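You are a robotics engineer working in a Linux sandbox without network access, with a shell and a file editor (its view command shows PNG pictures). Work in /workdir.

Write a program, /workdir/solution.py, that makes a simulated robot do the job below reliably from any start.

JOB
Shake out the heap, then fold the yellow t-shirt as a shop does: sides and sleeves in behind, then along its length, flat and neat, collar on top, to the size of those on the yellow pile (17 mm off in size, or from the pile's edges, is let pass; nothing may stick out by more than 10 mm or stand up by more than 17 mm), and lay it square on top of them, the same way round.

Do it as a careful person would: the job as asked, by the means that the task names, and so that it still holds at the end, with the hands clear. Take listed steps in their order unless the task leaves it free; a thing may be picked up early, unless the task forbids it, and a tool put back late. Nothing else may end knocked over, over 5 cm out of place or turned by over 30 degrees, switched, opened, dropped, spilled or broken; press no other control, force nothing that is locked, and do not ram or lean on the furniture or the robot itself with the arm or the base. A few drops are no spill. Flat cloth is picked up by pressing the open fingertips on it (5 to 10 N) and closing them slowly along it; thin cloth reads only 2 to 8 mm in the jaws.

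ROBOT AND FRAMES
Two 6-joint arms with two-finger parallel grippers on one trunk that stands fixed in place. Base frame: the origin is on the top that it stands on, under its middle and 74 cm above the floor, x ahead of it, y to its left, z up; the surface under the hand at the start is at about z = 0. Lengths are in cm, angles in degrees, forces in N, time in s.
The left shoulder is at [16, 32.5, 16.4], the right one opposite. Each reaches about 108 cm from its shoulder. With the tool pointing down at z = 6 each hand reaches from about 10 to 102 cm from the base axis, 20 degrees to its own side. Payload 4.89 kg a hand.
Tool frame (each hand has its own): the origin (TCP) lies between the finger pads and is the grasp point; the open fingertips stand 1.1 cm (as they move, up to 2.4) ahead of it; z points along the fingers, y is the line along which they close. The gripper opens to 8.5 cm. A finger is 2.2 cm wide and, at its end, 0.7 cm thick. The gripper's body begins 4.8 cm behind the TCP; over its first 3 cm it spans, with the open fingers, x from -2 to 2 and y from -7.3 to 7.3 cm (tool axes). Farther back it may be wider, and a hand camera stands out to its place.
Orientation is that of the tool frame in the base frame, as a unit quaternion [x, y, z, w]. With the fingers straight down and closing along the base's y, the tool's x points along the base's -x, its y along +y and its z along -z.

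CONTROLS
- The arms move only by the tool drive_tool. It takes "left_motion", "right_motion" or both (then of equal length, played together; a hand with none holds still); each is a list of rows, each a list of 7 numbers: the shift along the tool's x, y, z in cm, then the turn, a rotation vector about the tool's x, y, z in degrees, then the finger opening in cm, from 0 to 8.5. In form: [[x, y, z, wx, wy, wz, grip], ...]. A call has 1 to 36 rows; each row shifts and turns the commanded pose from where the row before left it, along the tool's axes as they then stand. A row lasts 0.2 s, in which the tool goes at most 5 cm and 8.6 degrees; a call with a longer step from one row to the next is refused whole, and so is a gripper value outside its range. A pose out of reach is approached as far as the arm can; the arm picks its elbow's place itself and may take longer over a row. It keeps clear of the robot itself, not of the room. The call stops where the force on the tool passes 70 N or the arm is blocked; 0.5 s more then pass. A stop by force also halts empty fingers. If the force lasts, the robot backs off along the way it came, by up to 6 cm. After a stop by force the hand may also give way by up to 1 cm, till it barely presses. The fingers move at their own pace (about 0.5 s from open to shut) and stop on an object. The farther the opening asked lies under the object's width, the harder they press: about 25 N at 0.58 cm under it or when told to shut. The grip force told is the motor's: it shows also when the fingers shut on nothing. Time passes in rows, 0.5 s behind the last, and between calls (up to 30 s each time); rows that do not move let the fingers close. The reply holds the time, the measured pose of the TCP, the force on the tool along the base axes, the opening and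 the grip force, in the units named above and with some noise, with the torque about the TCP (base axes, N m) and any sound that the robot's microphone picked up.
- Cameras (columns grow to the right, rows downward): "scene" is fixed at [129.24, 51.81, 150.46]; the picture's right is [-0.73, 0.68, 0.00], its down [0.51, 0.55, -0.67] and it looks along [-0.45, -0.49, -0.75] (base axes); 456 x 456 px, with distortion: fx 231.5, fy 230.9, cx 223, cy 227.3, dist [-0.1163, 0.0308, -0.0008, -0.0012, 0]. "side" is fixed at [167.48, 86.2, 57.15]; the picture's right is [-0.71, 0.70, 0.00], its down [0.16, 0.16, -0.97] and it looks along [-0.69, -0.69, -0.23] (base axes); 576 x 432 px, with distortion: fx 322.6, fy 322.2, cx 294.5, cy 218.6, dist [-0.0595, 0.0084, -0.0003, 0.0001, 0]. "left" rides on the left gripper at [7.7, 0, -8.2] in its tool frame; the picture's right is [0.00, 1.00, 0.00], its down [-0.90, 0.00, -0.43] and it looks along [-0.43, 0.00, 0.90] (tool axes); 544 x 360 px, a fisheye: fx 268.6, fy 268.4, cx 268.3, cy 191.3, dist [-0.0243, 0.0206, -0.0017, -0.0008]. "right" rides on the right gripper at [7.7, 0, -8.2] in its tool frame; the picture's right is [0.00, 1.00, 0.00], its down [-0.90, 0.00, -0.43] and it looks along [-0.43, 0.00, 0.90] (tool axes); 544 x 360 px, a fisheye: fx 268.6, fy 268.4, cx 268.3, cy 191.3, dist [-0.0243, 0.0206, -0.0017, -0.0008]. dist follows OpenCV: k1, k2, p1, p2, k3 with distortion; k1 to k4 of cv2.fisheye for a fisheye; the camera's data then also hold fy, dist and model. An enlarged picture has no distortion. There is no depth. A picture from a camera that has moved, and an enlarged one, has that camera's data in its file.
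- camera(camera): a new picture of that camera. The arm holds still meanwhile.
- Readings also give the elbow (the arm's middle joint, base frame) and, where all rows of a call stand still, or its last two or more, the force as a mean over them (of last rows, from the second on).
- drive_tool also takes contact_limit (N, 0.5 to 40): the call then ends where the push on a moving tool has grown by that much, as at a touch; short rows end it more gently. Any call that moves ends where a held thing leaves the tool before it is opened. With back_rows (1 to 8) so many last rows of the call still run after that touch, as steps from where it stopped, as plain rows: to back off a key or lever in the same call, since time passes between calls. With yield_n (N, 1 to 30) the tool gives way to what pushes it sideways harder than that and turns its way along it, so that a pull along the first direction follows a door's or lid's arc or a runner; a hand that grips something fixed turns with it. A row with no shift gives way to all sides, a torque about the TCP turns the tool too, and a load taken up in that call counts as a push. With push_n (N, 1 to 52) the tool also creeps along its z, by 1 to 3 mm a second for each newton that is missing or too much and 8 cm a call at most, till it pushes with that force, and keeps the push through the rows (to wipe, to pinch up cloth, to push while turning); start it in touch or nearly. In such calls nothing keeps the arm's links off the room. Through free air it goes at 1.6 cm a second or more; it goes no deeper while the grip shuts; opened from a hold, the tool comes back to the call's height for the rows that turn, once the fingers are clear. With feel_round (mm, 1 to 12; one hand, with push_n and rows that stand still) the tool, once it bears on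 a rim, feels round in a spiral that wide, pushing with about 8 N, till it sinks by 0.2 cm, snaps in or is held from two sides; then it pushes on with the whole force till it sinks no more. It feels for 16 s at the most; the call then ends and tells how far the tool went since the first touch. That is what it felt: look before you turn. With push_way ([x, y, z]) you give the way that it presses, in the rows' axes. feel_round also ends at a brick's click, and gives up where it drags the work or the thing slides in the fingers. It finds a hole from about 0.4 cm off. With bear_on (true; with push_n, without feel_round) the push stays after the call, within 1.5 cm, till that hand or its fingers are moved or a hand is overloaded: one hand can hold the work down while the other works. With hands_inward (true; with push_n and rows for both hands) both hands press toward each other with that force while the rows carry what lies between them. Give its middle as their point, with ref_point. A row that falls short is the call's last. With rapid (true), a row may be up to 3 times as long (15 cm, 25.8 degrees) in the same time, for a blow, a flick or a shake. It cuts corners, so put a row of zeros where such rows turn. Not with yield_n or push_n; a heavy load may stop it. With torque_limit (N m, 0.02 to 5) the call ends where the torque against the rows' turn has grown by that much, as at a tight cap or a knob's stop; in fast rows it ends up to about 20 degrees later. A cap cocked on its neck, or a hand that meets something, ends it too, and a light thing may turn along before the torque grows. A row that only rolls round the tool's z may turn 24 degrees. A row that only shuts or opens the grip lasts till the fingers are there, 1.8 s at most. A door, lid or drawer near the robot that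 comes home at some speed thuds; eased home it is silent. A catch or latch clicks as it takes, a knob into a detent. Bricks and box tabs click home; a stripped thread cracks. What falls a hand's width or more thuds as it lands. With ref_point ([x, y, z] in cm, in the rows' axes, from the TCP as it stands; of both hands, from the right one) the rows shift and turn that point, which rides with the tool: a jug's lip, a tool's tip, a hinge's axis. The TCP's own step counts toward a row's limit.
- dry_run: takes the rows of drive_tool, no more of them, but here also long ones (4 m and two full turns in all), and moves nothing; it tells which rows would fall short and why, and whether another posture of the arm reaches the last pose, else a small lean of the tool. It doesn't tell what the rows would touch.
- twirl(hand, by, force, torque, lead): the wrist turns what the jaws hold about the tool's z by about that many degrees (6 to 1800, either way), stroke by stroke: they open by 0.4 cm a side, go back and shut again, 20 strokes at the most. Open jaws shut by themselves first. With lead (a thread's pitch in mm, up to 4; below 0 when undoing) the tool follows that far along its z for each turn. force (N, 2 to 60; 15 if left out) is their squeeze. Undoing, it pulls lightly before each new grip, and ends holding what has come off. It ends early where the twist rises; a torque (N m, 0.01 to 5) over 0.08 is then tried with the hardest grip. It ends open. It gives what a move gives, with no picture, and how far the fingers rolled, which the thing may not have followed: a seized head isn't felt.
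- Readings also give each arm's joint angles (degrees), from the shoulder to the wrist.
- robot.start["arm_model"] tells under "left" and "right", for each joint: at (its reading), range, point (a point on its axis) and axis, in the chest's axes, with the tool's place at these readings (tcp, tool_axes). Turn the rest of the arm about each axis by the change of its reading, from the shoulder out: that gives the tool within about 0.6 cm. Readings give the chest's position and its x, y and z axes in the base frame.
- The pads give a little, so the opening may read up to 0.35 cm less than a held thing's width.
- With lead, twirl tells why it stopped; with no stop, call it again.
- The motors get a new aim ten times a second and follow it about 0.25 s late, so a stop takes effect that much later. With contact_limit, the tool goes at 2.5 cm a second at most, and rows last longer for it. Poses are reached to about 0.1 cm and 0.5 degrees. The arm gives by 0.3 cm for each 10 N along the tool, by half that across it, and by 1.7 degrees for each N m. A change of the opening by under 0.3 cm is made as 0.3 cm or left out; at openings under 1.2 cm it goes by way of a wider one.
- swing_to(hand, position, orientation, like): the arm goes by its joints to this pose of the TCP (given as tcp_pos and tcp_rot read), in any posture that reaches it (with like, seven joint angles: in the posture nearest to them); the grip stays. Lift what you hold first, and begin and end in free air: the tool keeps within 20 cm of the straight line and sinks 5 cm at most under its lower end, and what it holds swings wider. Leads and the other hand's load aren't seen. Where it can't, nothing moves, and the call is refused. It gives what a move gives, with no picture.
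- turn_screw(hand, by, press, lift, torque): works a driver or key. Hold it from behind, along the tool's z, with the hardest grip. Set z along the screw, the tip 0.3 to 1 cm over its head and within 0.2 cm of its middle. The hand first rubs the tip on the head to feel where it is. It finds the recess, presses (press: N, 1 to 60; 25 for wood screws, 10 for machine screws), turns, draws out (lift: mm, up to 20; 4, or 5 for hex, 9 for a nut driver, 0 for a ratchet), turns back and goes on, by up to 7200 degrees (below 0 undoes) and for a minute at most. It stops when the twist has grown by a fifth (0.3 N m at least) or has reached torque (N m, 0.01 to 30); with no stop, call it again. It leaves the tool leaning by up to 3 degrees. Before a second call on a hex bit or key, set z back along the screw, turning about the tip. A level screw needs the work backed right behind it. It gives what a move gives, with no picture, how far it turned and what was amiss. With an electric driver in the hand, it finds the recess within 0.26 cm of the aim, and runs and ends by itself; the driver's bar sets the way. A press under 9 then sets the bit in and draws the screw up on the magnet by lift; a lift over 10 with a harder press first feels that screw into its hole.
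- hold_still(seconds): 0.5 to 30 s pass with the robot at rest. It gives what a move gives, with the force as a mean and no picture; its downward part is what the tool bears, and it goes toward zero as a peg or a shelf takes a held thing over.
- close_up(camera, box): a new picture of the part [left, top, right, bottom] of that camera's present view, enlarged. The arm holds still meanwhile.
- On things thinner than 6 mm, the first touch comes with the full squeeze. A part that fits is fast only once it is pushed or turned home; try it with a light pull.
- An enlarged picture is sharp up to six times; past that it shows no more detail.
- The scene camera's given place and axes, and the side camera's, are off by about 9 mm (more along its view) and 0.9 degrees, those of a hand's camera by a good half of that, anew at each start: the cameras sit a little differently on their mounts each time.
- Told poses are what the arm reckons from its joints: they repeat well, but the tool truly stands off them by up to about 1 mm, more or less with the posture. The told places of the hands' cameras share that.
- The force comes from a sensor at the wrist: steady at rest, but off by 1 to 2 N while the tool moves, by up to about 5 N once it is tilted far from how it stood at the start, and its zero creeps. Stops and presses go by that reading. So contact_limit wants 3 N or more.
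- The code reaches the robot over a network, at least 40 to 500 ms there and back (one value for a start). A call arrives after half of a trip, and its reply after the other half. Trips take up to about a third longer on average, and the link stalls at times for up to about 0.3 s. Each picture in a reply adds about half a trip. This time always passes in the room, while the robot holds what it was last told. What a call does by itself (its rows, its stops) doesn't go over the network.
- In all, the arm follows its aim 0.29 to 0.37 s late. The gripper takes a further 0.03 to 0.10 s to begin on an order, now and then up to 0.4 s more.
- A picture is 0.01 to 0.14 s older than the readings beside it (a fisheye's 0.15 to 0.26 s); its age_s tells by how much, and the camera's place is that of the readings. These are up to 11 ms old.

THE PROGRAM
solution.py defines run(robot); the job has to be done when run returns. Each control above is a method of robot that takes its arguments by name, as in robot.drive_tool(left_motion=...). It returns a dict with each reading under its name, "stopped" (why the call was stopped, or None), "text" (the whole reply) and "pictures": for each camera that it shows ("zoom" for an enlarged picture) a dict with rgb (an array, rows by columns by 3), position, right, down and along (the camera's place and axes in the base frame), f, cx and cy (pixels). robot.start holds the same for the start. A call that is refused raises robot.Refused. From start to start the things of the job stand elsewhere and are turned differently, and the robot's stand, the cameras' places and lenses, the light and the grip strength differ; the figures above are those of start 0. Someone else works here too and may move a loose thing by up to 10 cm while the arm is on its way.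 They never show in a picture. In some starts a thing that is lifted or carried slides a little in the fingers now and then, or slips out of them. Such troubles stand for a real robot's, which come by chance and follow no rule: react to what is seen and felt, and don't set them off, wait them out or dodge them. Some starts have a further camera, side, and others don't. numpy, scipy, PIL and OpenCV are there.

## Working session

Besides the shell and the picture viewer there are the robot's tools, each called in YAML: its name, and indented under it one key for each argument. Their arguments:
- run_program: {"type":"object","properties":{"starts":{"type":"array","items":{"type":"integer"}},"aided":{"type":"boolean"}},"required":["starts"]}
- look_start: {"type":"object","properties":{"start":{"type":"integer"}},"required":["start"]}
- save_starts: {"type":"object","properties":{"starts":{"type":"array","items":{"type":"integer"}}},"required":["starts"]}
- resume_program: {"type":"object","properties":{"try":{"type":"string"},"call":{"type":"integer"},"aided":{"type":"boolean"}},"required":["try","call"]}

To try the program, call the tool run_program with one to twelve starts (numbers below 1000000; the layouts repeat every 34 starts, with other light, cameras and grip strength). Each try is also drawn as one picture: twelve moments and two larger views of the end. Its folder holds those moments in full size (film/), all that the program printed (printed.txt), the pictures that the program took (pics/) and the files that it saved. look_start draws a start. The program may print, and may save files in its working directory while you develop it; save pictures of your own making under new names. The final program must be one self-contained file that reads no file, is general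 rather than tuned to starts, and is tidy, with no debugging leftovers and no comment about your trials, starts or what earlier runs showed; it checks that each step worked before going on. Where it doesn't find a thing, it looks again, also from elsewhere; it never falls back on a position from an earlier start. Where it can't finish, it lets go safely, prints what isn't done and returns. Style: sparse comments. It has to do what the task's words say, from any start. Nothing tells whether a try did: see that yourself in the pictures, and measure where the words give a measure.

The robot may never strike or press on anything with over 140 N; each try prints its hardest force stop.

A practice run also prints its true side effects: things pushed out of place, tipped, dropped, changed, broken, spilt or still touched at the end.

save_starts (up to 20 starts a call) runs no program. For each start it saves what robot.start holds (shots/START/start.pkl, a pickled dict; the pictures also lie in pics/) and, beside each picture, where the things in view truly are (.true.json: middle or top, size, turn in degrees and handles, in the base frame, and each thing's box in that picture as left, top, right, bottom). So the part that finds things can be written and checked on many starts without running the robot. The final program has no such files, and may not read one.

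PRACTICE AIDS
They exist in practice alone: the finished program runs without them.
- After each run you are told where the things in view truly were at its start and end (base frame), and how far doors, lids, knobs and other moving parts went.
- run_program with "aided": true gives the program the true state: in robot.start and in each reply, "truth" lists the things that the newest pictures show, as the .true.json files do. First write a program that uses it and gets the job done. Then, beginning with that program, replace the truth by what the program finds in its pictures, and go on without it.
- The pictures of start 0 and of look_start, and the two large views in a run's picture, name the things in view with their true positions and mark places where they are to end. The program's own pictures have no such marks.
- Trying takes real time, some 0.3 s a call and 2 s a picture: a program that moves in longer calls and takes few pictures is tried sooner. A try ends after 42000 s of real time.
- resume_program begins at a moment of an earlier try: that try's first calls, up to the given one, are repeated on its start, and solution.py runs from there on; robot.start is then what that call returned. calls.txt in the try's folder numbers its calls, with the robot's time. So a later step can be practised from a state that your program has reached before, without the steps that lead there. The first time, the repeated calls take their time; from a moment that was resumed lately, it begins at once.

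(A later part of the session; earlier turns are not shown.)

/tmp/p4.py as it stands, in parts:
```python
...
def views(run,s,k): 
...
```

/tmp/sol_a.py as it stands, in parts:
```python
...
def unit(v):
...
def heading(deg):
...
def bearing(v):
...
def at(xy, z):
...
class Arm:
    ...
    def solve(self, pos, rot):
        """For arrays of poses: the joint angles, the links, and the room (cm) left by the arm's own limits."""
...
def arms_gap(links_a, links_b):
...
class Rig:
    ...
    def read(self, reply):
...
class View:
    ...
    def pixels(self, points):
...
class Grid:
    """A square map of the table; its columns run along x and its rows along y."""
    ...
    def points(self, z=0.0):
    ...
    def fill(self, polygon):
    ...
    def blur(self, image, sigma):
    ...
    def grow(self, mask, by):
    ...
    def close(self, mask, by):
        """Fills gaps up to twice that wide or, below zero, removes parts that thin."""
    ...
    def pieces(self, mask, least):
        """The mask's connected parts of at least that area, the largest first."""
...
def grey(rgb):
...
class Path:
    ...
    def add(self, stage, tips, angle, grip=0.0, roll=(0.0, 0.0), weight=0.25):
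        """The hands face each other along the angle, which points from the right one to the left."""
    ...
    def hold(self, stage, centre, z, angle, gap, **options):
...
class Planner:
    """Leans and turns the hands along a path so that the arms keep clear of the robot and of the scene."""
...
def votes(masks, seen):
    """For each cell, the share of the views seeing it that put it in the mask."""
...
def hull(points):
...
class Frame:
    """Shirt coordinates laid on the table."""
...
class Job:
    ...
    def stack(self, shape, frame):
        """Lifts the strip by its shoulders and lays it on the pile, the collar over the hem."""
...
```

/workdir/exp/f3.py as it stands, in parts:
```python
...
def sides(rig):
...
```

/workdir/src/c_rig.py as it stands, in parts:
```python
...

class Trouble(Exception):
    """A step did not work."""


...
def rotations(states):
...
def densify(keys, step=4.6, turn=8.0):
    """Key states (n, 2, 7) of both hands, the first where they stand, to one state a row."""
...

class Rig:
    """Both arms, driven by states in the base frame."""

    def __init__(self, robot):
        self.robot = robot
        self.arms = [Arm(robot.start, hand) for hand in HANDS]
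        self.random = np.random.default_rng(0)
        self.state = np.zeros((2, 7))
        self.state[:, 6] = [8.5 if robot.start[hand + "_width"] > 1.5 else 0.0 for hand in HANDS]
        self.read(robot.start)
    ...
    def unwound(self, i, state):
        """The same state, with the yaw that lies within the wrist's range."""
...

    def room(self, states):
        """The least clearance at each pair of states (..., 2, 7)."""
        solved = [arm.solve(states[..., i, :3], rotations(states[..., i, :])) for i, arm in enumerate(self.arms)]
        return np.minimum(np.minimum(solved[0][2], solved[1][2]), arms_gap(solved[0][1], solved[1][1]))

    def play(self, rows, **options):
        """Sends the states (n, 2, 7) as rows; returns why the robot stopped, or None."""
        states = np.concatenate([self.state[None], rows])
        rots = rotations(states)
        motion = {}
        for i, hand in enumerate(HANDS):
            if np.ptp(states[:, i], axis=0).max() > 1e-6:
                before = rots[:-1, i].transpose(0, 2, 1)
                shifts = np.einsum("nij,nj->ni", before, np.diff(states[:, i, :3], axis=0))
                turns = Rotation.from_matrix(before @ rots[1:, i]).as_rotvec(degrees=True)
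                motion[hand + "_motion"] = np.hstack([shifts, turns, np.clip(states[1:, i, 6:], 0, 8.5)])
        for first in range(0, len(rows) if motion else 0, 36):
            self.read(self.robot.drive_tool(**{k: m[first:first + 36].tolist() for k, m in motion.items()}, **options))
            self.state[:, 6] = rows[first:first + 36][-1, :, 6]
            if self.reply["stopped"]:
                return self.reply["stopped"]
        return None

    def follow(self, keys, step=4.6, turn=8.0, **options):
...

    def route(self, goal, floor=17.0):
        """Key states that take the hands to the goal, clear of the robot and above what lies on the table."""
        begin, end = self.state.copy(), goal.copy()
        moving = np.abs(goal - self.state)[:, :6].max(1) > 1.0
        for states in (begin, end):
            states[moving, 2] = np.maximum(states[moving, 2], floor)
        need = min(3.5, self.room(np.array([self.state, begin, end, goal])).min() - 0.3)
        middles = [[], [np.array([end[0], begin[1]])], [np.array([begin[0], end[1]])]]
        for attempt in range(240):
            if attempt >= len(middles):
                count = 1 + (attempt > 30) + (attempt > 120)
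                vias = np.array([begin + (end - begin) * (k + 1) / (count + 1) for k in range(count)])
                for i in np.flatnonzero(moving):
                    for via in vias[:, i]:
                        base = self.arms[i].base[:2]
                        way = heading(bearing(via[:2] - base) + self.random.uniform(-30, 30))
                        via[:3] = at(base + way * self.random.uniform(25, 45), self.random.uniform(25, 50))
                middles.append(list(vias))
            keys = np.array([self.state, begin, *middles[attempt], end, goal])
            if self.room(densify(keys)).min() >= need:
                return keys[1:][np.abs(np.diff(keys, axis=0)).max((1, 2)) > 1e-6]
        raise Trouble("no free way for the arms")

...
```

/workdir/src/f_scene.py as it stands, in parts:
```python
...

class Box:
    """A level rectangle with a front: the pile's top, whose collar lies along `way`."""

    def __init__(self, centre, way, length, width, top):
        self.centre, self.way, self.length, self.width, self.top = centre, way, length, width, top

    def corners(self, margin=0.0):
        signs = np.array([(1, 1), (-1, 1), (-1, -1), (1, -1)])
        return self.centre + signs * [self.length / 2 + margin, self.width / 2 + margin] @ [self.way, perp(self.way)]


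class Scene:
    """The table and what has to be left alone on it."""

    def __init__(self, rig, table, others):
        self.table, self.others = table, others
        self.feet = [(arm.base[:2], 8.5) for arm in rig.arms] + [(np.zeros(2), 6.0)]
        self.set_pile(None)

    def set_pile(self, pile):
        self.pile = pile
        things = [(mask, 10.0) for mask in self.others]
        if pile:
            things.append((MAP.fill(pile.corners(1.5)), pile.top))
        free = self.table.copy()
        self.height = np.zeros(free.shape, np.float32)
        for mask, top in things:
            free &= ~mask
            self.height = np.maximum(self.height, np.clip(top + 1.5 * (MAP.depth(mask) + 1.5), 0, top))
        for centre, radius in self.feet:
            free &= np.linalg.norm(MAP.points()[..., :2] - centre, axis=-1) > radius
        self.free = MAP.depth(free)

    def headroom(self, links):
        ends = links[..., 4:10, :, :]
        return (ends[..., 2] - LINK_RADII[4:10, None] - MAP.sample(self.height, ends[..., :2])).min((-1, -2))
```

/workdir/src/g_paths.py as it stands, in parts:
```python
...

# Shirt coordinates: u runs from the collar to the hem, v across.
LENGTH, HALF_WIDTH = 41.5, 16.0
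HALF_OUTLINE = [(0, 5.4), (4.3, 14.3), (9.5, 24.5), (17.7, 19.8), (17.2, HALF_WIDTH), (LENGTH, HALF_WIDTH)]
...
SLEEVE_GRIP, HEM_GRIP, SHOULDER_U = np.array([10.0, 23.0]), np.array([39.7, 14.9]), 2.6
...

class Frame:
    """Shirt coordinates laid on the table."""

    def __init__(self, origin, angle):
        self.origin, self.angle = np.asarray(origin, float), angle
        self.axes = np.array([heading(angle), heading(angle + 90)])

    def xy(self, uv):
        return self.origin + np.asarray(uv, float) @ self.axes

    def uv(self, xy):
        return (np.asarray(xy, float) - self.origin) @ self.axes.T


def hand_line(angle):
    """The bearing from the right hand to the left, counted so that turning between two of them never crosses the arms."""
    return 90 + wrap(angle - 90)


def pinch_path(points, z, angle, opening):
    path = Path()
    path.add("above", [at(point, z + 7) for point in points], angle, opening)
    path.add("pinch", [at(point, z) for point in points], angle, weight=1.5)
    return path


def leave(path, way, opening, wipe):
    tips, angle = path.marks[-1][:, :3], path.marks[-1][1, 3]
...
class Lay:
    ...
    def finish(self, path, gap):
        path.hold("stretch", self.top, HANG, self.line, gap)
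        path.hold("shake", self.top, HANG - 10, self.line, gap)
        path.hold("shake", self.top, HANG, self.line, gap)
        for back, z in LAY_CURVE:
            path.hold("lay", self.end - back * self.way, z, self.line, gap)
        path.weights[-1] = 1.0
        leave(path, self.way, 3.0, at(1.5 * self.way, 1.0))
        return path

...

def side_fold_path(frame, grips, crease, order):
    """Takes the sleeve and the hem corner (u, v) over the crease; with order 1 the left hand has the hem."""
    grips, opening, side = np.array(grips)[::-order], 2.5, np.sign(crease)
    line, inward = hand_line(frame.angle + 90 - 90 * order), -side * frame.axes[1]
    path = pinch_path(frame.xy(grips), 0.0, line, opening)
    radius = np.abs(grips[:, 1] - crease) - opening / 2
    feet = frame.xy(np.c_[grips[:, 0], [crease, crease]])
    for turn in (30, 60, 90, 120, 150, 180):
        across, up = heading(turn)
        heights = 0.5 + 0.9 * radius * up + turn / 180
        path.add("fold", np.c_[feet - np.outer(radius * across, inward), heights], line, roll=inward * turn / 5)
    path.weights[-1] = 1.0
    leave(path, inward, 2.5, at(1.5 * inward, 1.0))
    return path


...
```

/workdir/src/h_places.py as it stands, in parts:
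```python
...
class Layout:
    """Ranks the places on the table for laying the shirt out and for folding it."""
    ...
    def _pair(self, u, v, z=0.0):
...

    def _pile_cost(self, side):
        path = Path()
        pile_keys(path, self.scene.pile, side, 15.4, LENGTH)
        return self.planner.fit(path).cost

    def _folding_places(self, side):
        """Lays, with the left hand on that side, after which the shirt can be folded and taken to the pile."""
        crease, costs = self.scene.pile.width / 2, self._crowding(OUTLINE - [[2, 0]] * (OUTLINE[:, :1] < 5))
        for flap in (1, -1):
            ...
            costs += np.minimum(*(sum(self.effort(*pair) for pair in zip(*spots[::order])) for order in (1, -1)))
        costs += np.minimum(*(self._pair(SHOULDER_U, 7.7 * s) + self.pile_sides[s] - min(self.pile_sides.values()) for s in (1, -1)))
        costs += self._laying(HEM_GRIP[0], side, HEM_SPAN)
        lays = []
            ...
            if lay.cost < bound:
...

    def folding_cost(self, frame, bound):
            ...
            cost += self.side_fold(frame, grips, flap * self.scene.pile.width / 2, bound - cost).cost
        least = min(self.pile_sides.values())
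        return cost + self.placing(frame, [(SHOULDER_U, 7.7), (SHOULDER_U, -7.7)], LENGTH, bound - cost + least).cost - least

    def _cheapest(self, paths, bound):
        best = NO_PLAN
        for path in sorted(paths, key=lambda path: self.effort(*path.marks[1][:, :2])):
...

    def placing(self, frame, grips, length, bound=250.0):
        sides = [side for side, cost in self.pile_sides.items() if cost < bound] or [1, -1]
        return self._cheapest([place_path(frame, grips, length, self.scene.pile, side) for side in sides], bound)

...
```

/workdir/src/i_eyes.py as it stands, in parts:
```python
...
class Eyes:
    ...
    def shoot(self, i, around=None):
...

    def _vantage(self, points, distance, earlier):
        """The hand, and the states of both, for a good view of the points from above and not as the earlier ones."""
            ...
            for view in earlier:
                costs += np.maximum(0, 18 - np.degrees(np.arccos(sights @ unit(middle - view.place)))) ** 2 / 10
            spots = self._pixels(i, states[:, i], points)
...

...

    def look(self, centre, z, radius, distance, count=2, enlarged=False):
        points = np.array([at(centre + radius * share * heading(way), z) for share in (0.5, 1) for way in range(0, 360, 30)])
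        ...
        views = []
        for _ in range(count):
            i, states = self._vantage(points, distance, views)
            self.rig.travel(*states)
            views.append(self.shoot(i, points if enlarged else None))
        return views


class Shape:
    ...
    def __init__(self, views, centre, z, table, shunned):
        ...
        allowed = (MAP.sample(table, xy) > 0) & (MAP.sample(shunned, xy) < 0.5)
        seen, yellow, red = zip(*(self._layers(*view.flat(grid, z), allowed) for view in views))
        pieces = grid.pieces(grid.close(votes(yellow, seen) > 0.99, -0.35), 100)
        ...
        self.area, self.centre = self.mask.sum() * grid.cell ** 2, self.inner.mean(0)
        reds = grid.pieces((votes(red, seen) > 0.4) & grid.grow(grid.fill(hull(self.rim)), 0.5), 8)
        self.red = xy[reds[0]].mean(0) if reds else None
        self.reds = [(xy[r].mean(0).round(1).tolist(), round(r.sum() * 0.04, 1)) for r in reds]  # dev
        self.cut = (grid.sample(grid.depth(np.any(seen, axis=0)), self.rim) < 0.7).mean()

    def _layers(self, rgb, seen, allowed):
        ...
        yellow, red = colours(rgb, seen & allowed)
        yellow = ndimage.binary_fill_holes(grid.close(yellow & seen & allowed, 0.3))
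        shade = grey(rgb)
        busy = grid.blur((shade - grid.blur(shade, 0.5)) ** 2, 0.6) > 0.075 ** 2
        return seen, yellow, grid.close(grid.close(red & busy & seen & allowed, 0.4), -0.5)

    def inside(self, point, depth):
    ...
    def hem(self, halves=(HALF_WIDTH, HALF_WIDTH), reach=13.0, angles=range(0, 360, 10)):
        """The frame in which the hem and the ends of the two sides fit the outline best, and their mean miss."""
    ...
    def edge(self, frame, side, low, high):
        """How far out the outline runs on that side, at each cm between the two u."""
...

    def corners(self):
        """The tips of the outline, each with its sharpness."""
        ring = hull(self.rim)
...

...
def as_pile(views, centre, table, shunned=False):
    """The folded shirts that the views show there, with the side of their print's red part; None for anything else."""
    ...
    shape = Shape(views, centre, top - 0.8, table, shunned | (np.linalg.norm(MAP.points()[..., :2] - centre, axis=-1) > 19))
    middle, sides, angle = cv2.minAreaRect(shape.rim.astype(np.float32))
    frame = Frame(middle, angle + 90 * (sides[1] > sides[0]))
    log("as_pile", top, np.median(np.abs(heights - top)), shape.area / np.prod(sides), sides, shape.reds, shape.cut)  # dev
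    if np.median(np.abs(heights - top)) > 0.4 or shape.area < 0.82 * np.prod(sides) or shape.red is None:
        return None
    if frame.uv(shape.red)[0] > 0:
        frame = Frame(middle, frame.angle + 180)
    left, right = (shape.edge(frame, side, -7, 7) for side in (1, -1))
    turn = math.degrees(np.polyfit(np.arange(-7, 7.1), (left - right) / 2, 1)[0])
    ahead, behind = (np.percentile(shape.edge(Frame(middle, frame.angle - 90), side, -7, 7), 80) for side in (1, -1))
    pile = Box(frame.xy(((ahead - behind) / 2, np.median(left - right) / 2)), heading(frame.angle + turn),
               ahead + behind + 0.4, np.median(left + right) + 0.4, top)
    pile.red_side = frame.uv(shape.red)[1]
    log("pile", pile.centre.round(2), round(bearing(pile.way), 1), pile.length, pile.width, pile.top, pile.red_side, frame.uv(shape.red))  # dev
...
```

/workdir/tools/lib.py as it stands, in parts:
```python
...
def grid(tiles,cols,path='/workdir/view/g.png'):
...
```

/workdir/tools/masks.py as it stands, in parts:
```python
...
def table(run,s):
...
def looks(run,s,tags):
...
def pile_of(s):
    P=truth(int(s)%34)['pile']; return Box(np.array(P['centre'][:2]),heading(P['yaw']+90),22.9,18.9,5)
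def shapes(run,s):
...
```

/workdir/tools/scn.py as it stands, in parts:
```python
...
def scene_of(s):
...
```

```bash
cd /workdir && sed -i 's/^LENGTH, HALF_WIDTH = 41.5, 16.0/LENGTH, HALF_WIDTH = 44.0, 15.7/' src/g_paths.py && cat > /tmp/p7.py <<'E'
import sys; sys.argv=sys.argv[:1]
exec(open('/workdir/tools/masks.py').read())
T=[]
for s,ks in ((6,(13,15,17,19)),(3,(13,15,17,19)),(1,(13,)),(2,(13,)),(7,(13,17)),(9,(13,15)),(10,(13,17)),(11,(13,)),(14,(13,15))):
    for k,V,S in shapes('012',s):
        if k not in ks: continue
        hv=[15.7,15.7] if k<17 or s in(7,10) else [9.2,15.7] if k==17 else [9.2,9.2]
        F,m=S.hem(hv,reach=13); u,v=F.uv(S.rim).T
        print(s,k,'miss %.2f top %.1f'%(m,u.min()),'armpits',[u[sd*v>HALF_WIDTH+1.5].max(initial=0).round(1) for sd in(1,-1)],'red',None if S.red is None else F.uv(S.red),'\n   L',S.edge(F,1,1,43)[::3].round(1),'\n   R',S.edge(F,-1,1,43)[::3].round(1))
        if s in (6,3):
            g=Grid((22,0),28,.11); P=g.points()[...,:2]; pts=np.dstack([F.xy(P),.5+0*P[...,0]]); im=cv2.remap(V[0].rgb,V[0].pixels(pts).astype('f4'),None,1)
            for a in range(-5,50,5): cv2.line(im,(int((a+6)/.11),0),(int((a+6)/.11),8 if a%10 else 20),(0,0,255))
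            for a in range(-25,30,5): cv2.line(im,(0,int((a+28)/.11)),(8 if a%10 else 20,int((a+28)/.11)),(0,0,255))
            T.append(im)
grid(T,4)
E
python3 /tmp/p7.py
```

```text
6 13 miss 0.27 top 10.5 armpits [np.float64(18.6), np.float64(19.6)] red [17.65  0.96] 
   L [ 0.   0.   0.   0.  23.  21.  19.9 16.1 16.1 16.1 16.1 16.  16.  15.8 15.8] 
   R [ 0.   0.   0.   0.  22.9 21.3 19.5 16.6 16.4 16.4 16.4 16.3 16.1 16.1 15.5]
6 15 miss 0.20 top 0.4 armpits [np.float64(19.8), np.float64(18.2)] red None 
   L [ 5.3 11.3 17.  20.4 23.7 22.3 19.9 15.5 15.6 15.6 15.4 15.5 15.3 15.7 14.9] 
   R [ 5.5 12.3 17.1 23.1 22.4 20.6 15.4 15.4 15.5 15.5 15.5 15.4 15.4 15.6 15.3]
6 17 miss 0.13 top 0.1 armpits [np.float64(0.0), np.float64(18.4)] red None 
   L [5.1 8.4 9.1 9.3 9.2 8.9 9.  9.1 8.9 9.  9.2 9.3 9.2 8.7 8.7] 
   R [ 7.3 13.4 18.  23.9 23.  21.1 15.9 15.8 15.9 15.9 15.8 15.7 15.4 15.4 15.3]
6 19 miss 0.41 top 0.1 armpits [np.float64(0.0), np.float64(0.0)] red None 
   L [4.3 4.9 5.5 5.9 6.3 6.7 7.1 7.5 7.7 7.9 8.3 8.7 9.1 8.9 9. ] 
   R [ 2.7 11.2 11.2 11.2 10.8 10.6 10.2  9.8  9.6  9.4  9.   9.   8.6  8.   7.2]
3 13 miss 0.29 top 10.3 armpits [np.float64(18.8), np.float64(20.7)] red [16.75  1.16] 
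   L [ 0.   0.   0.  22.8 22.1 21.3 19.9 15.9 15.9 15.9 16.  16.  16.  15.8 15.9] 
   R [ 0.   0.   0.   0.  23.1 22.8 22.2 16.8 16.6 16.4 16.5 16.5 16.2 15.9 15.5]
3 15 miss 0.12 top 2.2 armpits [np.float64(20.4), np.float64(20.3)] red None 
   L [ 0.   7.  14.1 20.1 22.4 21.4 20.1 15.8 15.8 15.9 15.7 15.8 15.6 15.9 16.3] 
   R [ 0.   9.4 15.3 20.3 24.  22.2 20.5 15.7 15.6 15.6 15.7 15.8 15.8 15.7 16.3]
3 17 miss 0.20 top 2.3 armpits [np.float64(0.0), np.float64(20.2)] red None 
   L [0.  6.8 9.  8.9 8.9 8.7 8.7 8.6 8.8 8.6 8.6 8.9 8.9 8.7 8.5] 
   R [ 0.   9.  15.  19.7 23.7 21.7 20.3 15.4 15.2 15.4 15.4 15.3 15.3 15.3 15.5]
3 19 miss 0.23 top 1.6 armpits [np.float64(0.0), np.float64(0.0)] red None 
   L [ 0.   9.  10.   9.7  9.7  9.6  9.4  9.3  9.3  9.   9.   8.9  8.7  8.4  8. ] 
   R [0.  8.  7.8 8.1 8.3 8.  8.2 8.3 8.3 8.6 8.8 8.9 8.9 9.  8.6]
1 13 miss 0.26 top 12.2 armpits [np.float64(19.5), np.float64(19.3)] red [17.22  1.11] 
   L [ 0.   0.   0.   0.  24.  22.1 20.1 16.  15.9 15.9 16.  16.1 16.1 15.9 15.8] 
   R [ 0.   0.   0.   0.  23.6 22.3 19.3 16.7 16.5 16.4 16.5 16.3 16.1 15.9 15.4]
2 13 miss 0.24 top 13.4 armpits [np.float64(20.2), np.float64(21.1)] red [17.55  0.98] 
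   L [ 0.   0.   0.   0.  20.1 23.7 19.7 16.  15.9 15.8 15.9 15.8 15.9 15.8 15.5] 
   R [ 0.   0.   0.   0.  14.1 23.2 21.5 16.4 16.3 16.2 16.4 16.3 16.  15.7 15.2]
7 13 miss 0.31 top 10.4 armpits [np.float64(17.4), np.float64(18.8)] red [17.92  1.17] 
   L [ 0.   0.   0.  21.  22.1 19.8 15.9 15.8 16.  15.9 16.  15.9 16.  15.8 15.9] 
   R [ 0.   0.   0.   0.  22.2 19.9 17.5 16.4 16.5 16.4 16.5 16.3 16.2 16.1 15.6]
7 17 miss 0.14 top 0.3 armpits [np.float64(18.3), np.float64(18.4)] red None 
   L [ 4.2 11.6 18.6 22.4 22.1 20.7 15.8 15.9 16.  16.  15.9 15.7 15.6 15.8 14.9] 
   R [ 6.  12.3 16.7 23.  21.6 20.2 15.4 15.5 15.6 15.5 15.6 15.6 15.7 15.9 15.4]
9 13 miss 0.15 top 15.3 armpits [np.float64(22.2), np.float64(22.5)] red [18.56  0.44] 
   L [ 0.   0.   0.   0.   0.  21.5 24.3 18.5 15.6 15.7 15.7 15.7 15.9 15.9 15.8] 
   R [ 0.   0.   0.   0.   0.   0.  19.4 18.2 16.  15.8 15.5 16.  15.9 15.7 15.4]
9 15 miss 0.17 top 1.7 armpits [np.float64(20.5), np.float64(19.7)] red None 
   L [ 0.   7.2 15.7 20.  22.9 22.  20.5 15.9 15.8 15.9 15.6 15.6 15.4 15.8 16.5] 
   R [ 0.   9.4 15.3 21.6 23.7 21.7 19.7 15.4 15.5 15.5 15.5 15.6 15.5 15.6 15.7]
10 13 miss 0.19 top 11.1 armpits [np.float64(18.1), np.float64(19.1)] red [16.66  0.63] 
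   L [ 0.   0.   0.   0.  24.5 21.4 16.2 15.9 15.8 15.9 15.9 15.9 15.8 15.7 15.8] 
   R [ 0.   0.   0.   0.  21.8 23.  19.4 16.6 16.5 16.3 16.3 16.2 15.9 15.7 15.2]
10 17 miss 0.17 top 0.6 armpits [np.float64(18.2), np.float64(15.9)] red None 
   L [ 5.5 10.  16.2 17.  17.4 17.9 16.6 15.8 15.8 15.7 15.5 15.4 15.2 15.6 15.1] 
   R [ 5.5 11.4 17.5 19.3 18.7 17.5 15.3 15.5 15.5 15.5 15.5 15.5 15.5 15.5 15. ]
11 13 miss 0.25 top 13.3 armpits [np.float64(19.7), np.float64(20.8)] red [17.48  0.95] 
   L [ 0.   0.   0.   0.   0.  24.1 19.4 16.  15.9 15.9 15.9 15.8 15.9 15.7 15.8] 
   R [ 0.   0.   0.   0.  22.8 22.5 21.1 16.4 16.4 16.2 16.3 16.3 16.  15.8 15.1]
14 13 miss 0.38 top 15.7 armpits [np.float64(23.7), np.float64(22.5)] red [18.1  -0.56] 
   L [ 0.   0.   0.   0.   0.  19.5 22.  20.1 15.9 15.2 15.3 15.4 15.3 15.2 14.2] 
   R [ 0.   0.   0.   0.   0.  17.9 23.6 18.6 15.3 15.2 15.3 15.4 15.3 15.1 13.2]
14 15 miss 0.09 top 3.9 armpits [np.float64(17.9), np.float64(22.1)] red [17.76  1.1 ] 
   L [ 0.   6.8 12.6 18.5 19.1 18.1 17.1 15.8 15.8 15.8 15.8 15.7 15.6 15.6 15.6] 
   R [ 0.   4.1 11.5 17.7 22.4 22.7 20.6 18.9 15.3 15.4 15.5 15.6 15.7 15.7 16.3]
```

View /workdir/view/g.png

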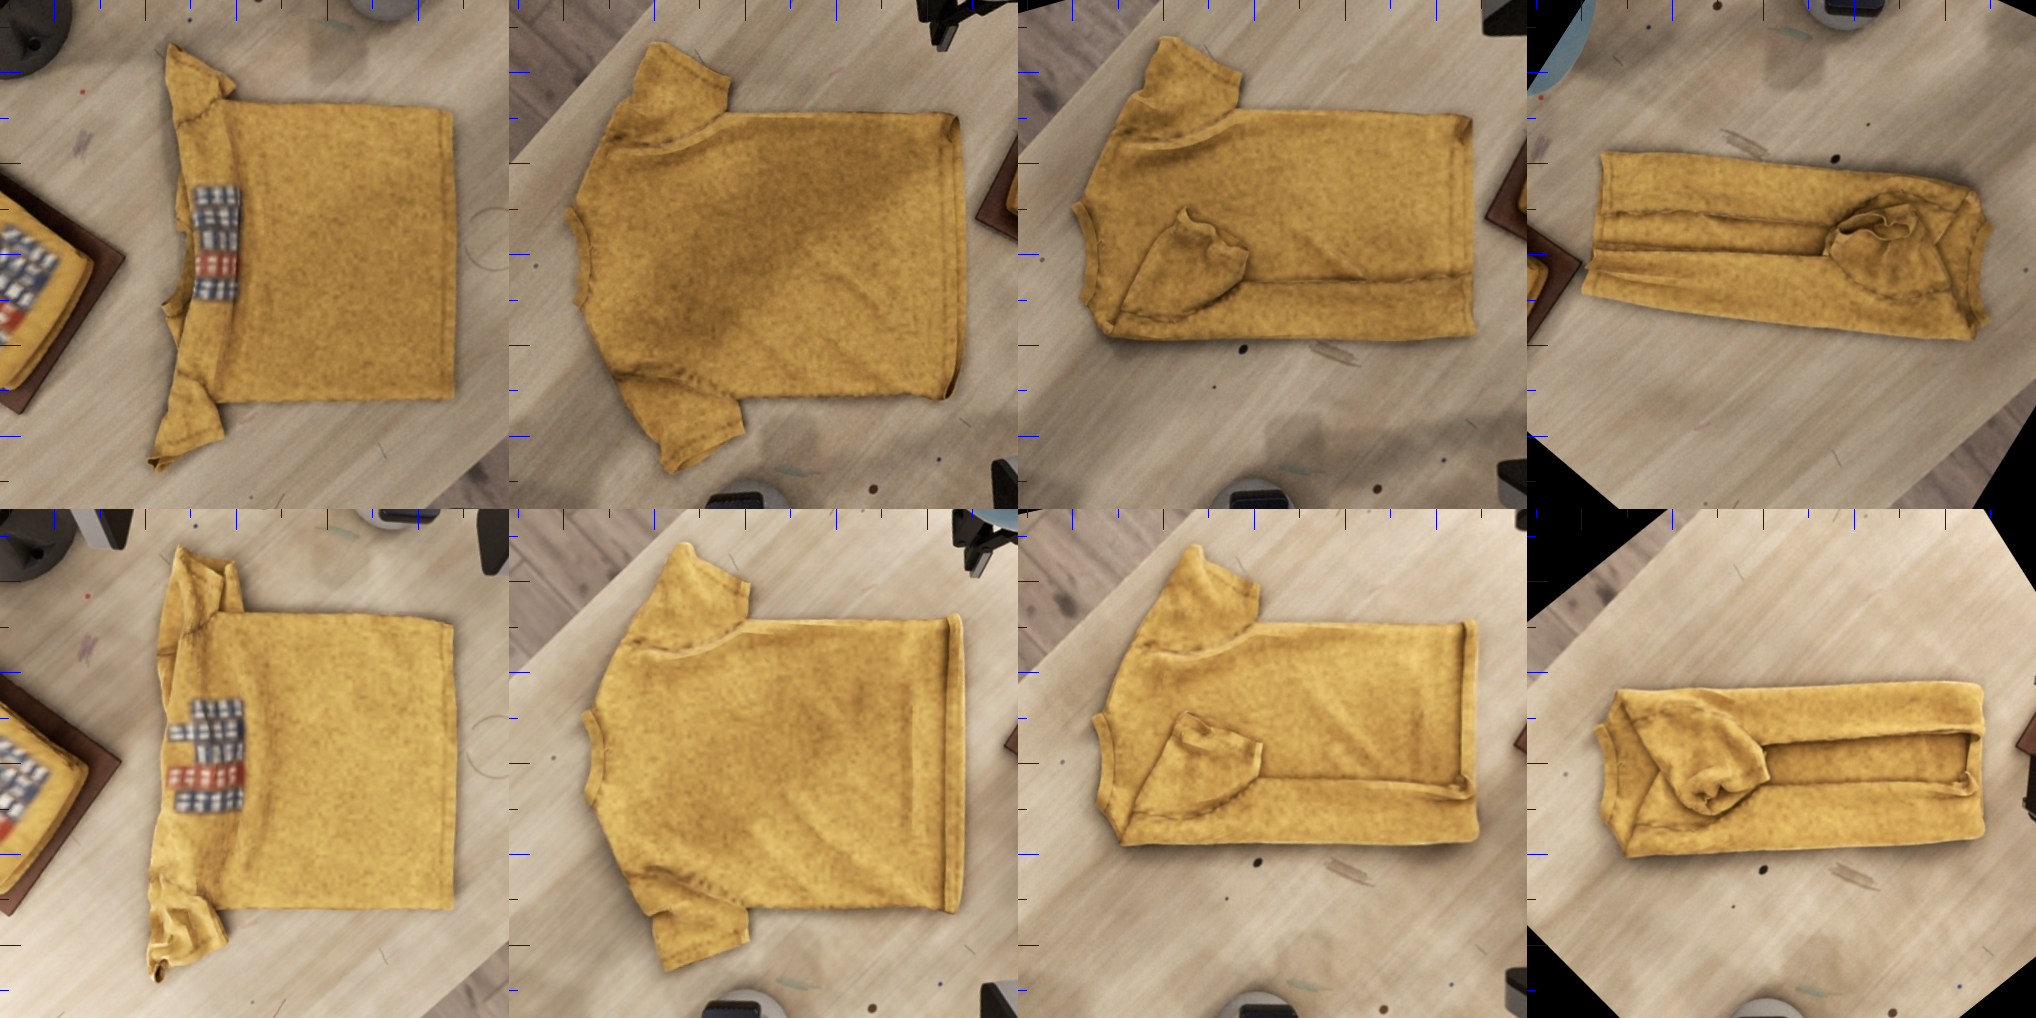

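```bash
cd /workdir && python3 - <<'E'
p='src/i_eyes.py'; s=open(p).read()
s=s.replace('''        seen, yellow, red = zip(''','''        seen, yellow, patches, red = zip(''')
s=s.replace('''        reds = grid.pieces((votes(red, seen) > 0.4) & grid.grow(grid.fill(hull(self.rim)), 0.5), 8)
        self.red = xy[reds[0]].mean(0) if reds else None
''','''        within = grid.grow(grid.fill(hull(self.rim)), 0.5)
        reds = grid.pieces((votes(red, seen) > 0.4) & within, 8)
        self.red = xy[reds[0]].mean(0) if reds else None
        self.printed = xy[reds[0] | (votes(patches, seen) > 0.4) & within & grid.grow(reds[0], 8)].mean(0) if reds else None
''')
s=s.replace('''        yellow = ndimage.binary_fill_holes(grid.close(yellow & seen & allowed, 0.3))
        shade = grey(rgb)
        busy = grid.blur((shade - grid.blur(shade, 0.5)) ** 2, 0.6) > 0.075 ** 2
        return seen, yellow, grid.close(grid.close(red & busy & seen & allowed, 0.4), -0.5)
''','''        yellow = grid.close(yellow & seen & allowed, 0.3)
        shade = grey(rgb)
        busy = (grid.blur((shade - grid.blur(shade, 0.5)) ** 2, 0.6) > 0.075 ** 2) & seen & allowed
        patches, red = (grid.close(grid.close(busy & layer, 0.4), -thin) for layer, thin in ((~yellow, 0.9), (red, 0.5)))
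        return seen, ndimage.binary_fill_holes(yellow), patches, red

    def red_side(self, frame):
        """How far the print's red part lies toward v, from the print's middle and the shirt's; 0 without a print."""
        return 0.0 if self.red is None else frame.uv(2 * self.red - self.printed)[1]
''')
s=s.replace("pile.red_side = frame.uv(shape.red)[1]","pile.red_side = shape.red_side(Frame(pile.centre, frame.angle + 180))")
s=s.replace("ahead + behind + 0.4, np.median(left + right) + 0.4, top)","ahead + behind + 0.7, np.median(left + right) + 0.7, top + 0.6)")
open(p,'w').write(s)
E
cat > /tmp/p8.py <<'E'
import sys; sys.argv=sys.argv[:1]
exec(open('/workdir/tools/masks.py').read())
log=lambda *a:None
for s in (1,2,3,6,7,9,10,11,14):
    tb=table('012',s); P=pile_of(s)
    for k,V,d in looks('012',s,['pile']): print('pile',round(as_pile(V,P.centre,tb).red_side,1),end=' ')
    for k,V,S in shapes('012',s):
        if S.red is not None: F,m=S.hem(reach=10); print(s,k,round(S.red_side(F),1),F.uv(S.red)[1].round(1),end='; ')
    print()
E
python3 /tmp/p8.py
```

```text
pile 2.8 1 13 3.2 1.2; 
pile 2.9 2 13 3.3 0.9; 
pile 2.8 pile 2.8 3 13 3.2 1.2; 
pile 2.7 pile 2.6 6 13 3.3 0.9; 
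pile 2.8 pile 2.8 7 13 3.1 1.1; 7 15 4.3 1.9; 
pile 2.7 pile 2.7 9 13 2.6 0.4; 
pile 2.9 pile 2.9 10 13 2.7 0.7; 10 15 2.8 0.8; 
pile 3.1 11 13 3.1 0.9; 
pile 2.7 14 13 -2.5 -0.6; 14 15 3.2 1.1; 
```

```bash
cd /workdir && python3 - <<'E'
# ---- rig: routing
p='src/c_rig.py'; s=open(p).read()
a=s.index('    def room(self, states):'); b=s.index('    def play(self')
s=s[:a]+'''    def rooms(self, states):
        """For pairs of states (..., 2, 7): the clearance of the left arm, of the right arm, and between the two."""
        solved = [arm.solve(states[..., i, :3], rotations(states[..., i, :])) for i, arm in enumerate(self.arms)]
        return np.stack([solved[0][2], solved[1][2], arms_gap(solved[0][1], solved[1][1])], -1)

    def room(self, states):
        return self.rooms(states).min(-1)

'''+s[b:]
a=s.index('    def route(self')
s=s[:a]+'''    def route(self, goal, margin):
        """Key states that take the hands to the goal, clear of the robot and above what lies on the table."""
        ends = np.array([self.state, goal])
        spare = self.rooms(ends) - 0.25

        def free(*keys):
            rows = densify(np.array(keys), 3.0, 6.0)
            away = rows[:, None] - ends
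            lowest = np.minimum(FLOOR, (ends[..., 2] + 2 * np.linalg.norm(away[..., :2], axis=-1)).min(1))
            far = np.linalg.norm(away * SCALES, axis=-1)
            need = np.minimum(margin, (spare + 0.04 * np.concatenate([far, far.max(-1, keepdims=True)], -1)).min(1))
            return (rows[..., 2] > lowest - 0.1).all() and (self.rooms(rows) >= need).all()

        def joined(a, b):
            ways = ([a, b], [a, np.array([b[0], a[1]]), b], [a, np.array([a[0], b[1]]), b])
            return next((way for way in ways if free(*way)), None)

        raised, moving = ends.copy(), np.linalg.norm((goal - self.state) * SCALES, axis=-1) > 0.5
        raised[:, moving, 2] = np.maximum(raised[:, moving, 2], FLOOR)
        trees = [[[end, top] if free(end, top) else [end]] for end, top in zip(ends, raised)]
        side, branch = 0, trees[0][0]
        for attempt in range(1500):
            if branch:
                other = min(trees[1 - side], key=lambda way: np.linalg.norm((way[-1] - branch[-1]) * SCALES) * self.random.uniform(1, 2))
                middle = joined(branch[-1], other[-1])
                if middle:
                    return shortened((branch + middle + other[::-1])[::1 - 2 * side], free)
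            side = attempt % 2
            branch = trees[side][self.random.integers(len(trees[side]))]
            branch = branch + [self.wander(branch[-1])]
            branch = branch if free(*branch[-2:]) else None
            trees[side] += [branch] if branch else []
        raise Trouble("no free way for the arms")

    def wander(self, states):
        """The states with one hand moved at random, mostly up and toward upright."""
        states, i, size = states.copy(), self.random.integers(2), self.random.choice([4, 10, 20])
        states[i, :6] += size * self.random.normal([0, 0, 0.4, 0, 0, 0], [1, 1, 0.6, 2, 1, 1])
        states[i, 2] = min(states[i, 2], 55)
        states[i, 4:6] *= 1 - size / 25
        states[i] = self.unwound(i, states[i])
        return states

    def travel(self, left=None, right=None):
        goal = np.array([self.state[i] if s is None else self.unwound(i, s) for i, s in enumerate((left, right))])
        for margin in (3.8, 5.0, 6.0):
            keys = self.route(goal, margin)
            keys[:, :, 6] = goal[:, 6]
            if not self.follow(keys) and np.abs(self.state - goal)[:, :3].max() < 2.0:
                return
            log("SHORT", margin, keys.round(1).tolist(), self.state.round(1).tolist(), self.reply["text"])  # dev
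        raise Trouble("an arm did not get through")
'''
s=s.replace('''class Rig:
''','''def shortened(keys, free):
    """The keys after the first, without those that can be skipped."""
    way, k = [], 0
    while k < len(keys) - 1:
        k = next(n for n in range(len(keys) - 1, k, -1) if n == k + 1 or free(keys[k], keys[n]))
        way.append(keys[k])
    return np.array(way)


class Rig:
''')
s=s.replace('''class Trouble(Exception):''','''FLOOR = 17.0
SCALES = np.array([1, 1, 1, 0.2, 0.4, 0.4, 0])


class Trouble(Exception):''')
open(p,'w').write(s)

# ---- scene: Frame and Box
p='src/f_scene.py'; s=open(p).read()
a=s.index('class Box:'); b=s.index('class Scene:')
s=s[:a]+'''class Frame:
    """Shirt coordinates laid on the table: u runs from the collar to the hem, v across."""

    def __init__(self, origin, angle):
        self.origin, self.angle = np.asarray(origin, float), angle
        self.axes = np.array([heading(angle), heading(angle + 90)])

    def xy(self, uv):
        return self.origin + np.asarray(uv, float) @ self.axes

    def uv(self, xy):
        return (np.asarray(xy, float) - self.origin) @ self.axes.T


class Box(Frame):
    """A folded shirt's rectangle, with the origin in the middle of its collar end."""

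    def __init__(self, centre, angle, length, width, top=0.0):
        super().__init__(centre - length / 2 * heading(angle), angle)
        self.centre, self.length, self.width, self.top = centre, length, width, top

    def corners(self, margin=0.0):
        signs = np.array([(1, 1), (-1, 1), (-1, -1), (1, -1)])
        return self.centre + signs * [self.length / 2 + margin, self.width / 2 + margin] @ self.axes


'''+s[b:]
open(p,'w').write(s)

p='src/g_paths.py'; s=open(p).read()
a=s.index('# Shirt coordinates'); b=s.index('def hand_line')
s=s[:a]+'''LENGTH, HALF_WIDTH = 44.0, 15.7
HALF_OUTLINE = [(0, 5.4), (5, 14), (10, 24), (18.3, 19.8), (18, HALF_WIDTH), (LENGTH, HALF_WIDTH)]
OUTLINE = np.array(HALF_OUTLINE + [(u, -v) for u, v in HALF_OUTLINE[::-1]])
SLEEVE_GRIP, HEM_GRIP = np.array([10.5, 22.5]), np.array([42.5, 14.5])
SLEEVE_SPAN, HEM_SPAN = 43.0, 28.5
HANG, LAY_BACK, LAY_CURVE = 45.0, 47.0, [(41, 38), (29, 28), (7, 4.5), (0, 1.0)]
STYLE = ["F", 0]  # dev


'''+s[b:]
s=s.replace("leave(path, self.way, 3.0, at(1.5 * self.way, 1.0))","leave(path, self.way, *((3.0, at(1.5 * self.way, 1.0)) if STYLE[1] else (1.4, at(3.5 * self.way, -0.2))))")
a=s.index('def side_fold_path')
s=s[:a]+'''def flap_path(points, feet, line, opening, level):
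    """Takes the cloth at the points over the crease on which the feet lie, and lets it go at that height."""
    inward, radius = unit(feet[0] - points[0]), np.linalg.norm(feet - points, axis=1) - opening / 2
    path = pinch_path(points, 0.0, line, opening)
    for turn in (30, 60, 90, 120, 150, 180):
        across, up = heading(turn)
        heights = 0.5 + 0.9 * radius * up + (level - 0.5) * turn / 180
        path.add("fold", np.c_[feet - np.outer(radius * across, inward), heights], line, roll=inward * turn / 5)
    path.weights[-1] = 1.0
    leave(path, inward, *((2.5, at(1.5 * inward, 1.0)) if STYLE[1] else (1.4, at(3.2 * inward, 0.0))))
    return path


def side_fold_path(frame, grips, crease, order):
    """Takes the sleeve and the hem corner (u, v) over the crease; with order 1 the left hand has the hem."""
    grips, line = np.array(grips)[::-order], hand_line(frame.angle + 90 - 90 * order)
    return flap_path(frame.xy(grips), frame.xy(np.c_[grips[:, 0], [crease, crease]]), line, 2.5, 1.5)


def grips_of(box, u, side):
    """Two spots across a folded shirt, the left hand's on that side, and the line between the hands."""
    across = side * (box.width / 2 - 1.7)
    return box.xy([(u, across), (u, -across)]), hand_line(box.angle + 90 * side)


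def hem_fold_path(strip, crease, side):
    points, line = grips_of(strip, strip.length - 1.1, side)
    return flap_path(points, grips_of(strip, crease, side)[0], line, 2.8, 2.2)


def grip_u(packet):
    return packet.length - 1.3 if STYLE[0] == "H" else 3.1


def pile_keys(path, pile, side, packet):
    """Draws the hanging shirt over the pile's edge and lays it down."""
    line, gap, u = hand_line(pile.angle - 90 * side), packet.width - 3.7, grip_u(packet)
    if STYLE[0] == "Z":
        hang, crease, way = packet.length - u - 0.5, pile.length - 0.6, -pile.axes[0]
        keys = [(-6, hang + 1.5, 0), (-2.5, hang - 3, 0), (8, hang - 10, 0), (crease + 2.3, crease - 0.5, 0), (crease - 3.7, crease - 3.5, 5),
                (crease - 10, crease - 7.5, 15), (u + 4.3, 8.5, 25), (u + 0.8, 1.8, 35)]
    else:
        hang = max(u, packet.length - u) - 0.6
        end = (pile.length - packet.length) / 2 + hang
        keys = [(-6, hang + 1.5, 0), (-2.5, hang - 3, 0), (5, hang - 7, 10), (12, 8, 20), (end - 3, 4, 30), (end, 1.8, 35)]
        way = pile.axes[0]
        if STYLE[0] == "F":
            keys, way = [(pile.length - along, height, roll) for along, height, roll in keys], -way
    (path.carry if path.marks else path.hold)("lift", pile.xy((keys[0][0], 0)), pile.top + keys[0][1], line, gap)
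    for along, height, roll in keys[1:]:
        path.hold("lay", pile.xy((along, 0)), pile.top + height, line, gap, roll=roll * way)
    path.weights[-1] = 1.5
    leave(path, 0.2 * way, 1.6, at(2.8 * way, 0.4))
    return path


def place_path(packet, pile, side):
    """Lifts the folded shirt by one end and takes it to the pile."""
    u = grip_u(packet)
    points, line = grips_of(packet, u, side)
    path, hang = pinch_path(points, 0.15, line, 3.5), max(u, packet.length - u)
    for along, height in ((0.06, 0.14), (0.27, 0.47), (0.46, 0.8), (0.58, 1.1)):
        path.hold("lift", packet.xy((u + along * hang * np.sign(packet.length / 2 - u), 0)), 1 + height * hang, line, packet.width - 3.7)
    return pile_keys(path, pile, side, packet)
'''
s=s.replace('''at(point, z + 7) for point in points''','''at(point, z + 6) for point in points''')
open(p,'w').write(s)

p='src/h_places.py'; s=open(p).read()
s=s.replace("pile_keys(path, self.scene.pile, side, 15.4, LENGTH)","pile_keys(path, self.scene.pile, side, self._folded(self.scene.pile, LENGTH if STYLE[0] == 'Z' else self.scene.pile.length))")
s=s.replace('''    def _pile_cost(self, side):''','''    def _folded(self, frame, length):
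        return Box(frame.xy((length / 2, 0)), frame.angle, length, self.scene.pile.width)

    def _pile_cost(self, side):''')
s=s.replace('''        costs += np.minimum(*(self._pair(SHOULDER_U, 7.7 * s) + self.pile_sides[s] - min(self.pile_sides.values()) for s in (1, -1)))
''','''        costs += np.minimum(*(self._pair(grip_u(self.scene.pile), 7.7 * s) + self.pile_sides[s] - min(self.pile_sides.values()) for s in (1, -1)))
        if STYLE[0] != "Z":
            costs += np.minimum(*(self._pair(LENGTH - 1, 7.7 * s) + self._pair(3, 7.7 * s) for s in (1, -1)))
''')
s=s.replace('''        least = min(self.pile_sides.values())
        return cost + self.placing(frame, [(SHOULDER_U, 7.7), (SHOULDER_U, -7.7)], LENGTH, bound - cost + least).cost - least
''','''        least = min(self.pile_sides.values())
        if STYLE[0] != "Z":
            cost += self.hem_fold(self._folded(frame, LENGTH), self.scene.pile.length, bound - cost).cost
        return cost + self.placing(self._folded(frame, LENGTH if STYLE[0] == 'Z' else self.scene.pile.length), bound - cost + least).cost - least
''')
s=s.replace('''    def placing(self, frame, grips, length, bound=250.0):''','''    def hem_fold(self, strip, crease, bound=250.0):
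        return self._cheapest([hem_fold_path(strip, crease, side) for side in (1, -1)], bound)

    def placing(self, packet, bound=250.0):''')
s=s.replace("[place_path(frame, grips, length, self.scene.pile, side) for side in sides]","[place_path(packet, self.scene.pile, side) for side in sides]")
open(p,'w').write(s)

p='src/i_eyes.py'; s=open(p).read()
a=s.index('    middle, sides, angle = cv2.minAreaRect')
s=s[:a]+'''    middle, sides, angle = cv2.minAreaRect(shape.rim.astype(np.float32))
    log("as_pile", top, np.median(np.abs(heights - top)), shape.area / np.prod(sides), sides, shape.reds, shape.cut)  # dev
    if np.median(np.abs(heights - top)) > 0.4 or shape.area < 0.82 * np.prod(sides) or shape.red is None:
        return None
    angle += 90 * (sides[1] > sides[0])
    box = shape.box(angle + 180 * ((shape.red - middle) @ heading(angle) < 0))
    pile = Box(box.centre, box.angle, box.length + 0.7, box.width + 0.7, top + 0.6)
    pile.red_side = shape.red_side(pile)
    log("pile", pile.centre.round(2), np.round([pile.angle, pile.length, pile.width, pile.top, pile.red_side], 2))  # dev
    return pile
'''
s=s.replace('''    def corners(self):
        """The tips''','''    def box(self, angle):
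        """The rectangle of a folded shirt whose u runs about along that angle."""
        frame = Frame(self.centre, angle)
        for _ in range(2):
            reach = int(np.ptp(frame.uv(self.rim)[:, 0]) / 2 - 4)
            left, right = (self.edge(frame, side, -reach, reach) for side in (1, -1))
            slope, offset = np.polyfit(np.arange(-reach, reach + 1), (left - right) / 2, 1)
            frame = Frame(frame.xy((0, offset)), frame.angle + math.degrees(math.atan(slope)))
        ahead, behind = (np.percentile(self.edge(Frame(frame.origin, frame.angle - 90), side, -7, 7), 80) for side in (1, -1))
        return Box(frame.xy(((ahead - behind) / 2, 0)), frame.angle, ahead + behind, np.median(left + right))

    def corners(self):
        """The tips''')
s=s.replace("costs += np.maximum(0, 18 - np.degrees(","costs += np.maximum(0, apart - np.degrees(")
s=s.replace("def _vantage(self, points, distance, earlier):","def _vantage(self, points, distance, earlier, apart):")
s=s.replace('''    def look(self, centre, z, radius, distance, count=2, enlarged=False):''','''    def look(self, centre, z, radius, distance, apart=18.0, enlarged=True):
        """Two views of that disc, from directions that many degrees apart."""''')
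s=s.replace('''        for _ in range(count):
            i, states = self._vantage(points, distance, views)
            self.rig.travel(*states)
            views.append(self.shoot(i, points if enlarged else None))
        return views
''','''        for _ in range(6):
            i, states = self._vantage(points, distance, views, apart)
            try:
                self.rig.travel(*states)
            except Trouble as trouble:
                print("Looking from elsewhere:", trouble)
                continue
            views.append(self.shoot(i, points if enlarged else None))
            if len(views) == 2:
                return views
        raise Trouble("the cameras cannot be brought over the work")
''')
open(p,'w').write(s)
E
sed -i 's/Box(np.array(p\[.centre.\]\[:2\]),heading(p\[.yaw.\]+90),22.9,18.9,5.0)/Box(np.array(p["centre"][:2]),p["yaw"]+270,22.9,18.9,5.0)/' tools/scn.py
sed -i "s/heading(P\['yaw'\]+90),22.9/P['yaw']+270,22.9/" tools/masks.py
cat > /tmp/lay.py <<'E'
exec(open('/workdir/tools/scn.py').read())
log=lambda *a:None
for s in sys.argv[1:]:
    for st in 'ZHF':
        STYLE[0]=st; rig,sc,T=scene_of(int(s)); t=time.time(); L=Layout(Planner(rig,sc))
        print(s,st,{k:round(float(v),1) for k,v in L.pile_sides.items()},{k:[(l.end.round().tolist(),round(bearing(l.way)),round(float(l.cost),1)) for l in v[:2]] for k,v in L.folding.items()},round(time.time()-t),flush=True)
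E
export OMP_NUM_THREADS=1 OPENBLAS_NUM_THREADS=1; (python3 /tmp/lay.py 0 1 9 > /tmp/l1.txt 2>&1 & python3 /tmp/lay.py 2 17 10 > /tmp/l2.txt 2>&1; wait); cat /tmp/l1.txt /tmp/l2.txt
```

```text
0 Z {1: 51.8, -1: 30.4} {1: [([30.0, 23.0], 90, 23.5), ([25.0, 18.0], 90, 23.5)], -1: [([22.0, 17.0], 105, 32.9)]} 48
0 H {1: 10.2, -1: 3.7} {1: [([55.0, 15.0], 30, 23.0), ([25.0, 18.0], 90, 24.7)], -1: [([14.0, 5.0], 180, 19.0), ([22.0, -20.0], -120, 23.2)]} 46
0 F {1: 39.5, -1: 24.6} {1: [([58.0, 18.0], 30, 26.0), ([25.0, 18.0], 90, 26.0)], -1: [([14.0, 5.0], 180, 28.7), ([22.0, -20.0], -120, 33.4)]} 49
1 Z {1: 51.4, -1: 7.7} {1: [([20.0, -20.0], -120, 12.8), ([25.0, -20.0], -90, 18.7)], -1: [([22.0, -20.0], -120, 19.2), ([25.0, 18.0], 90, 20.5)]} 27
1 H {1: 18.5, -1: 0.6} {1: [([22.0, -20.0], -120, 16.1), ([25.0, 18.0], 90, 27.2)], -1: [([22.0, -20.0], -120, 21.7), ([25.0, 18.0], 90, 27.5)]} 29
1 F {1: 16.0, -1: 7.9} {1: [([22.0, -20.0], -120, 17.4), ([25.0, 18.0], 90, 29.5)], -1: [([22.0, -20.0], -120, 23.0), ([25.0, 18.0], 90, 29.8)]} 34
9 Z {1: 1.6, -1: inf} {1: [([58.0, -10.0], -30, 2.5), ([58.0, -3.0], -30, 4.2)], -1: [([38.0, -23.0], -90, 8.7), ([30.0, 20.0], 90, 12.6)]} 18
9 H {1: 20.6, -1: 66.4} {1: [([58.0, -10.0], -30, 6.5), ([58.0, -3.0], -30, 8.3)], -1: [([30.0, 17.0], 105, 12.1), ([38.0, 15.0], 75, 12.5)]} 36
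9 F {1: 1.5, -1: 53.5} {1: [([58.0, -10.0], -30, 7.3), ([58.0, -3.0], -30, 9.4)], -1: [([38.0, -23.0], -90, 15.7), ([30.0, -20.0], -90, 20.3)]} 26
2 Z {1: 4.3, -1: inf} {1: [([58.0, -2.0], 0, 6.4), ([52.0, -13.0], -15, 9.9)], -1: [([45.0, 12.0], 75, 10.7), ([35.0, -26.0], -90, 13.4)]} 29
2 H {1: 38.9, -1: inf} {1: [([58.0, -2.0], 0, 7.7), ([52.0, -13.0], -15, 12.2)], -1: [([38.0, -26.0], -90, 17.9), ([33.0, 12.0], 75, 18.2)]} 36
2 F {1: 8.4, -1: inf} {1: [([58.0, -2.0], 0, 10.0), ([55.0, -15.0], -15, 13.6)], -1: [([35.0, -26.0], -90, 22.1), ([30.0, -20.0], -90, 46.3)]} 40
17 Z {1: 1.7, -1: inf} {1: [([58.0, -10.0], -30, 1.8), ([58.0, -3.0], -30, 4.3)], -1: [([38.0, -23.0], -90, 8.6), ([30.0, -20.0], -90, 11.9)]} 23
17 H {1: 11.7, -1: inf} {1: [([58.0, -10.0], -30, 5.7), ([48.0, -25.0], -75, 7.4)], -1: [([40.0, -23.0], -90, 11.4), ([30.0, 17.0], 105, 11.5)]} 43
17 F {1: 0.8, -1: inf} {1: [([58.0, -10.0], -30, 5.9), ([48.0, -25.0], -75, 8.5)], -1: [([38.0, -23.0], -90, 11.8), ([30.0, -20.0], -90, 19.2)]} 32
10 Z {1: 27.8, -1: 11.9} {1: [([25.0, -20.0], -90, 18.9), ([15.0, -25.0], -120, 20.7)], -1: [([20.0, -22.0], -105, 26.3), ([22.0, -23.0], -120, 30.1)]} 26
10 H {1: 6.7, -1: 0.8} {1: [([17.0, 18.0], 120, 25.2), ([15.0, -25.0], -120, 25.3)], -1: [([22.0, -23.0], -120, 33.3), ([20.0, -22.0], -105, 48.4)]} 34
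10 F {1: 18.3, -1: 12.0} {1: [([15.0, -25.0], -120, 23.5), ([17.0, 18.0], 120, 25.1)], -1: [([22.0, -23.0], -120, 34.0), ([20.0, -22.0], -105, 47.6)]} 38
```

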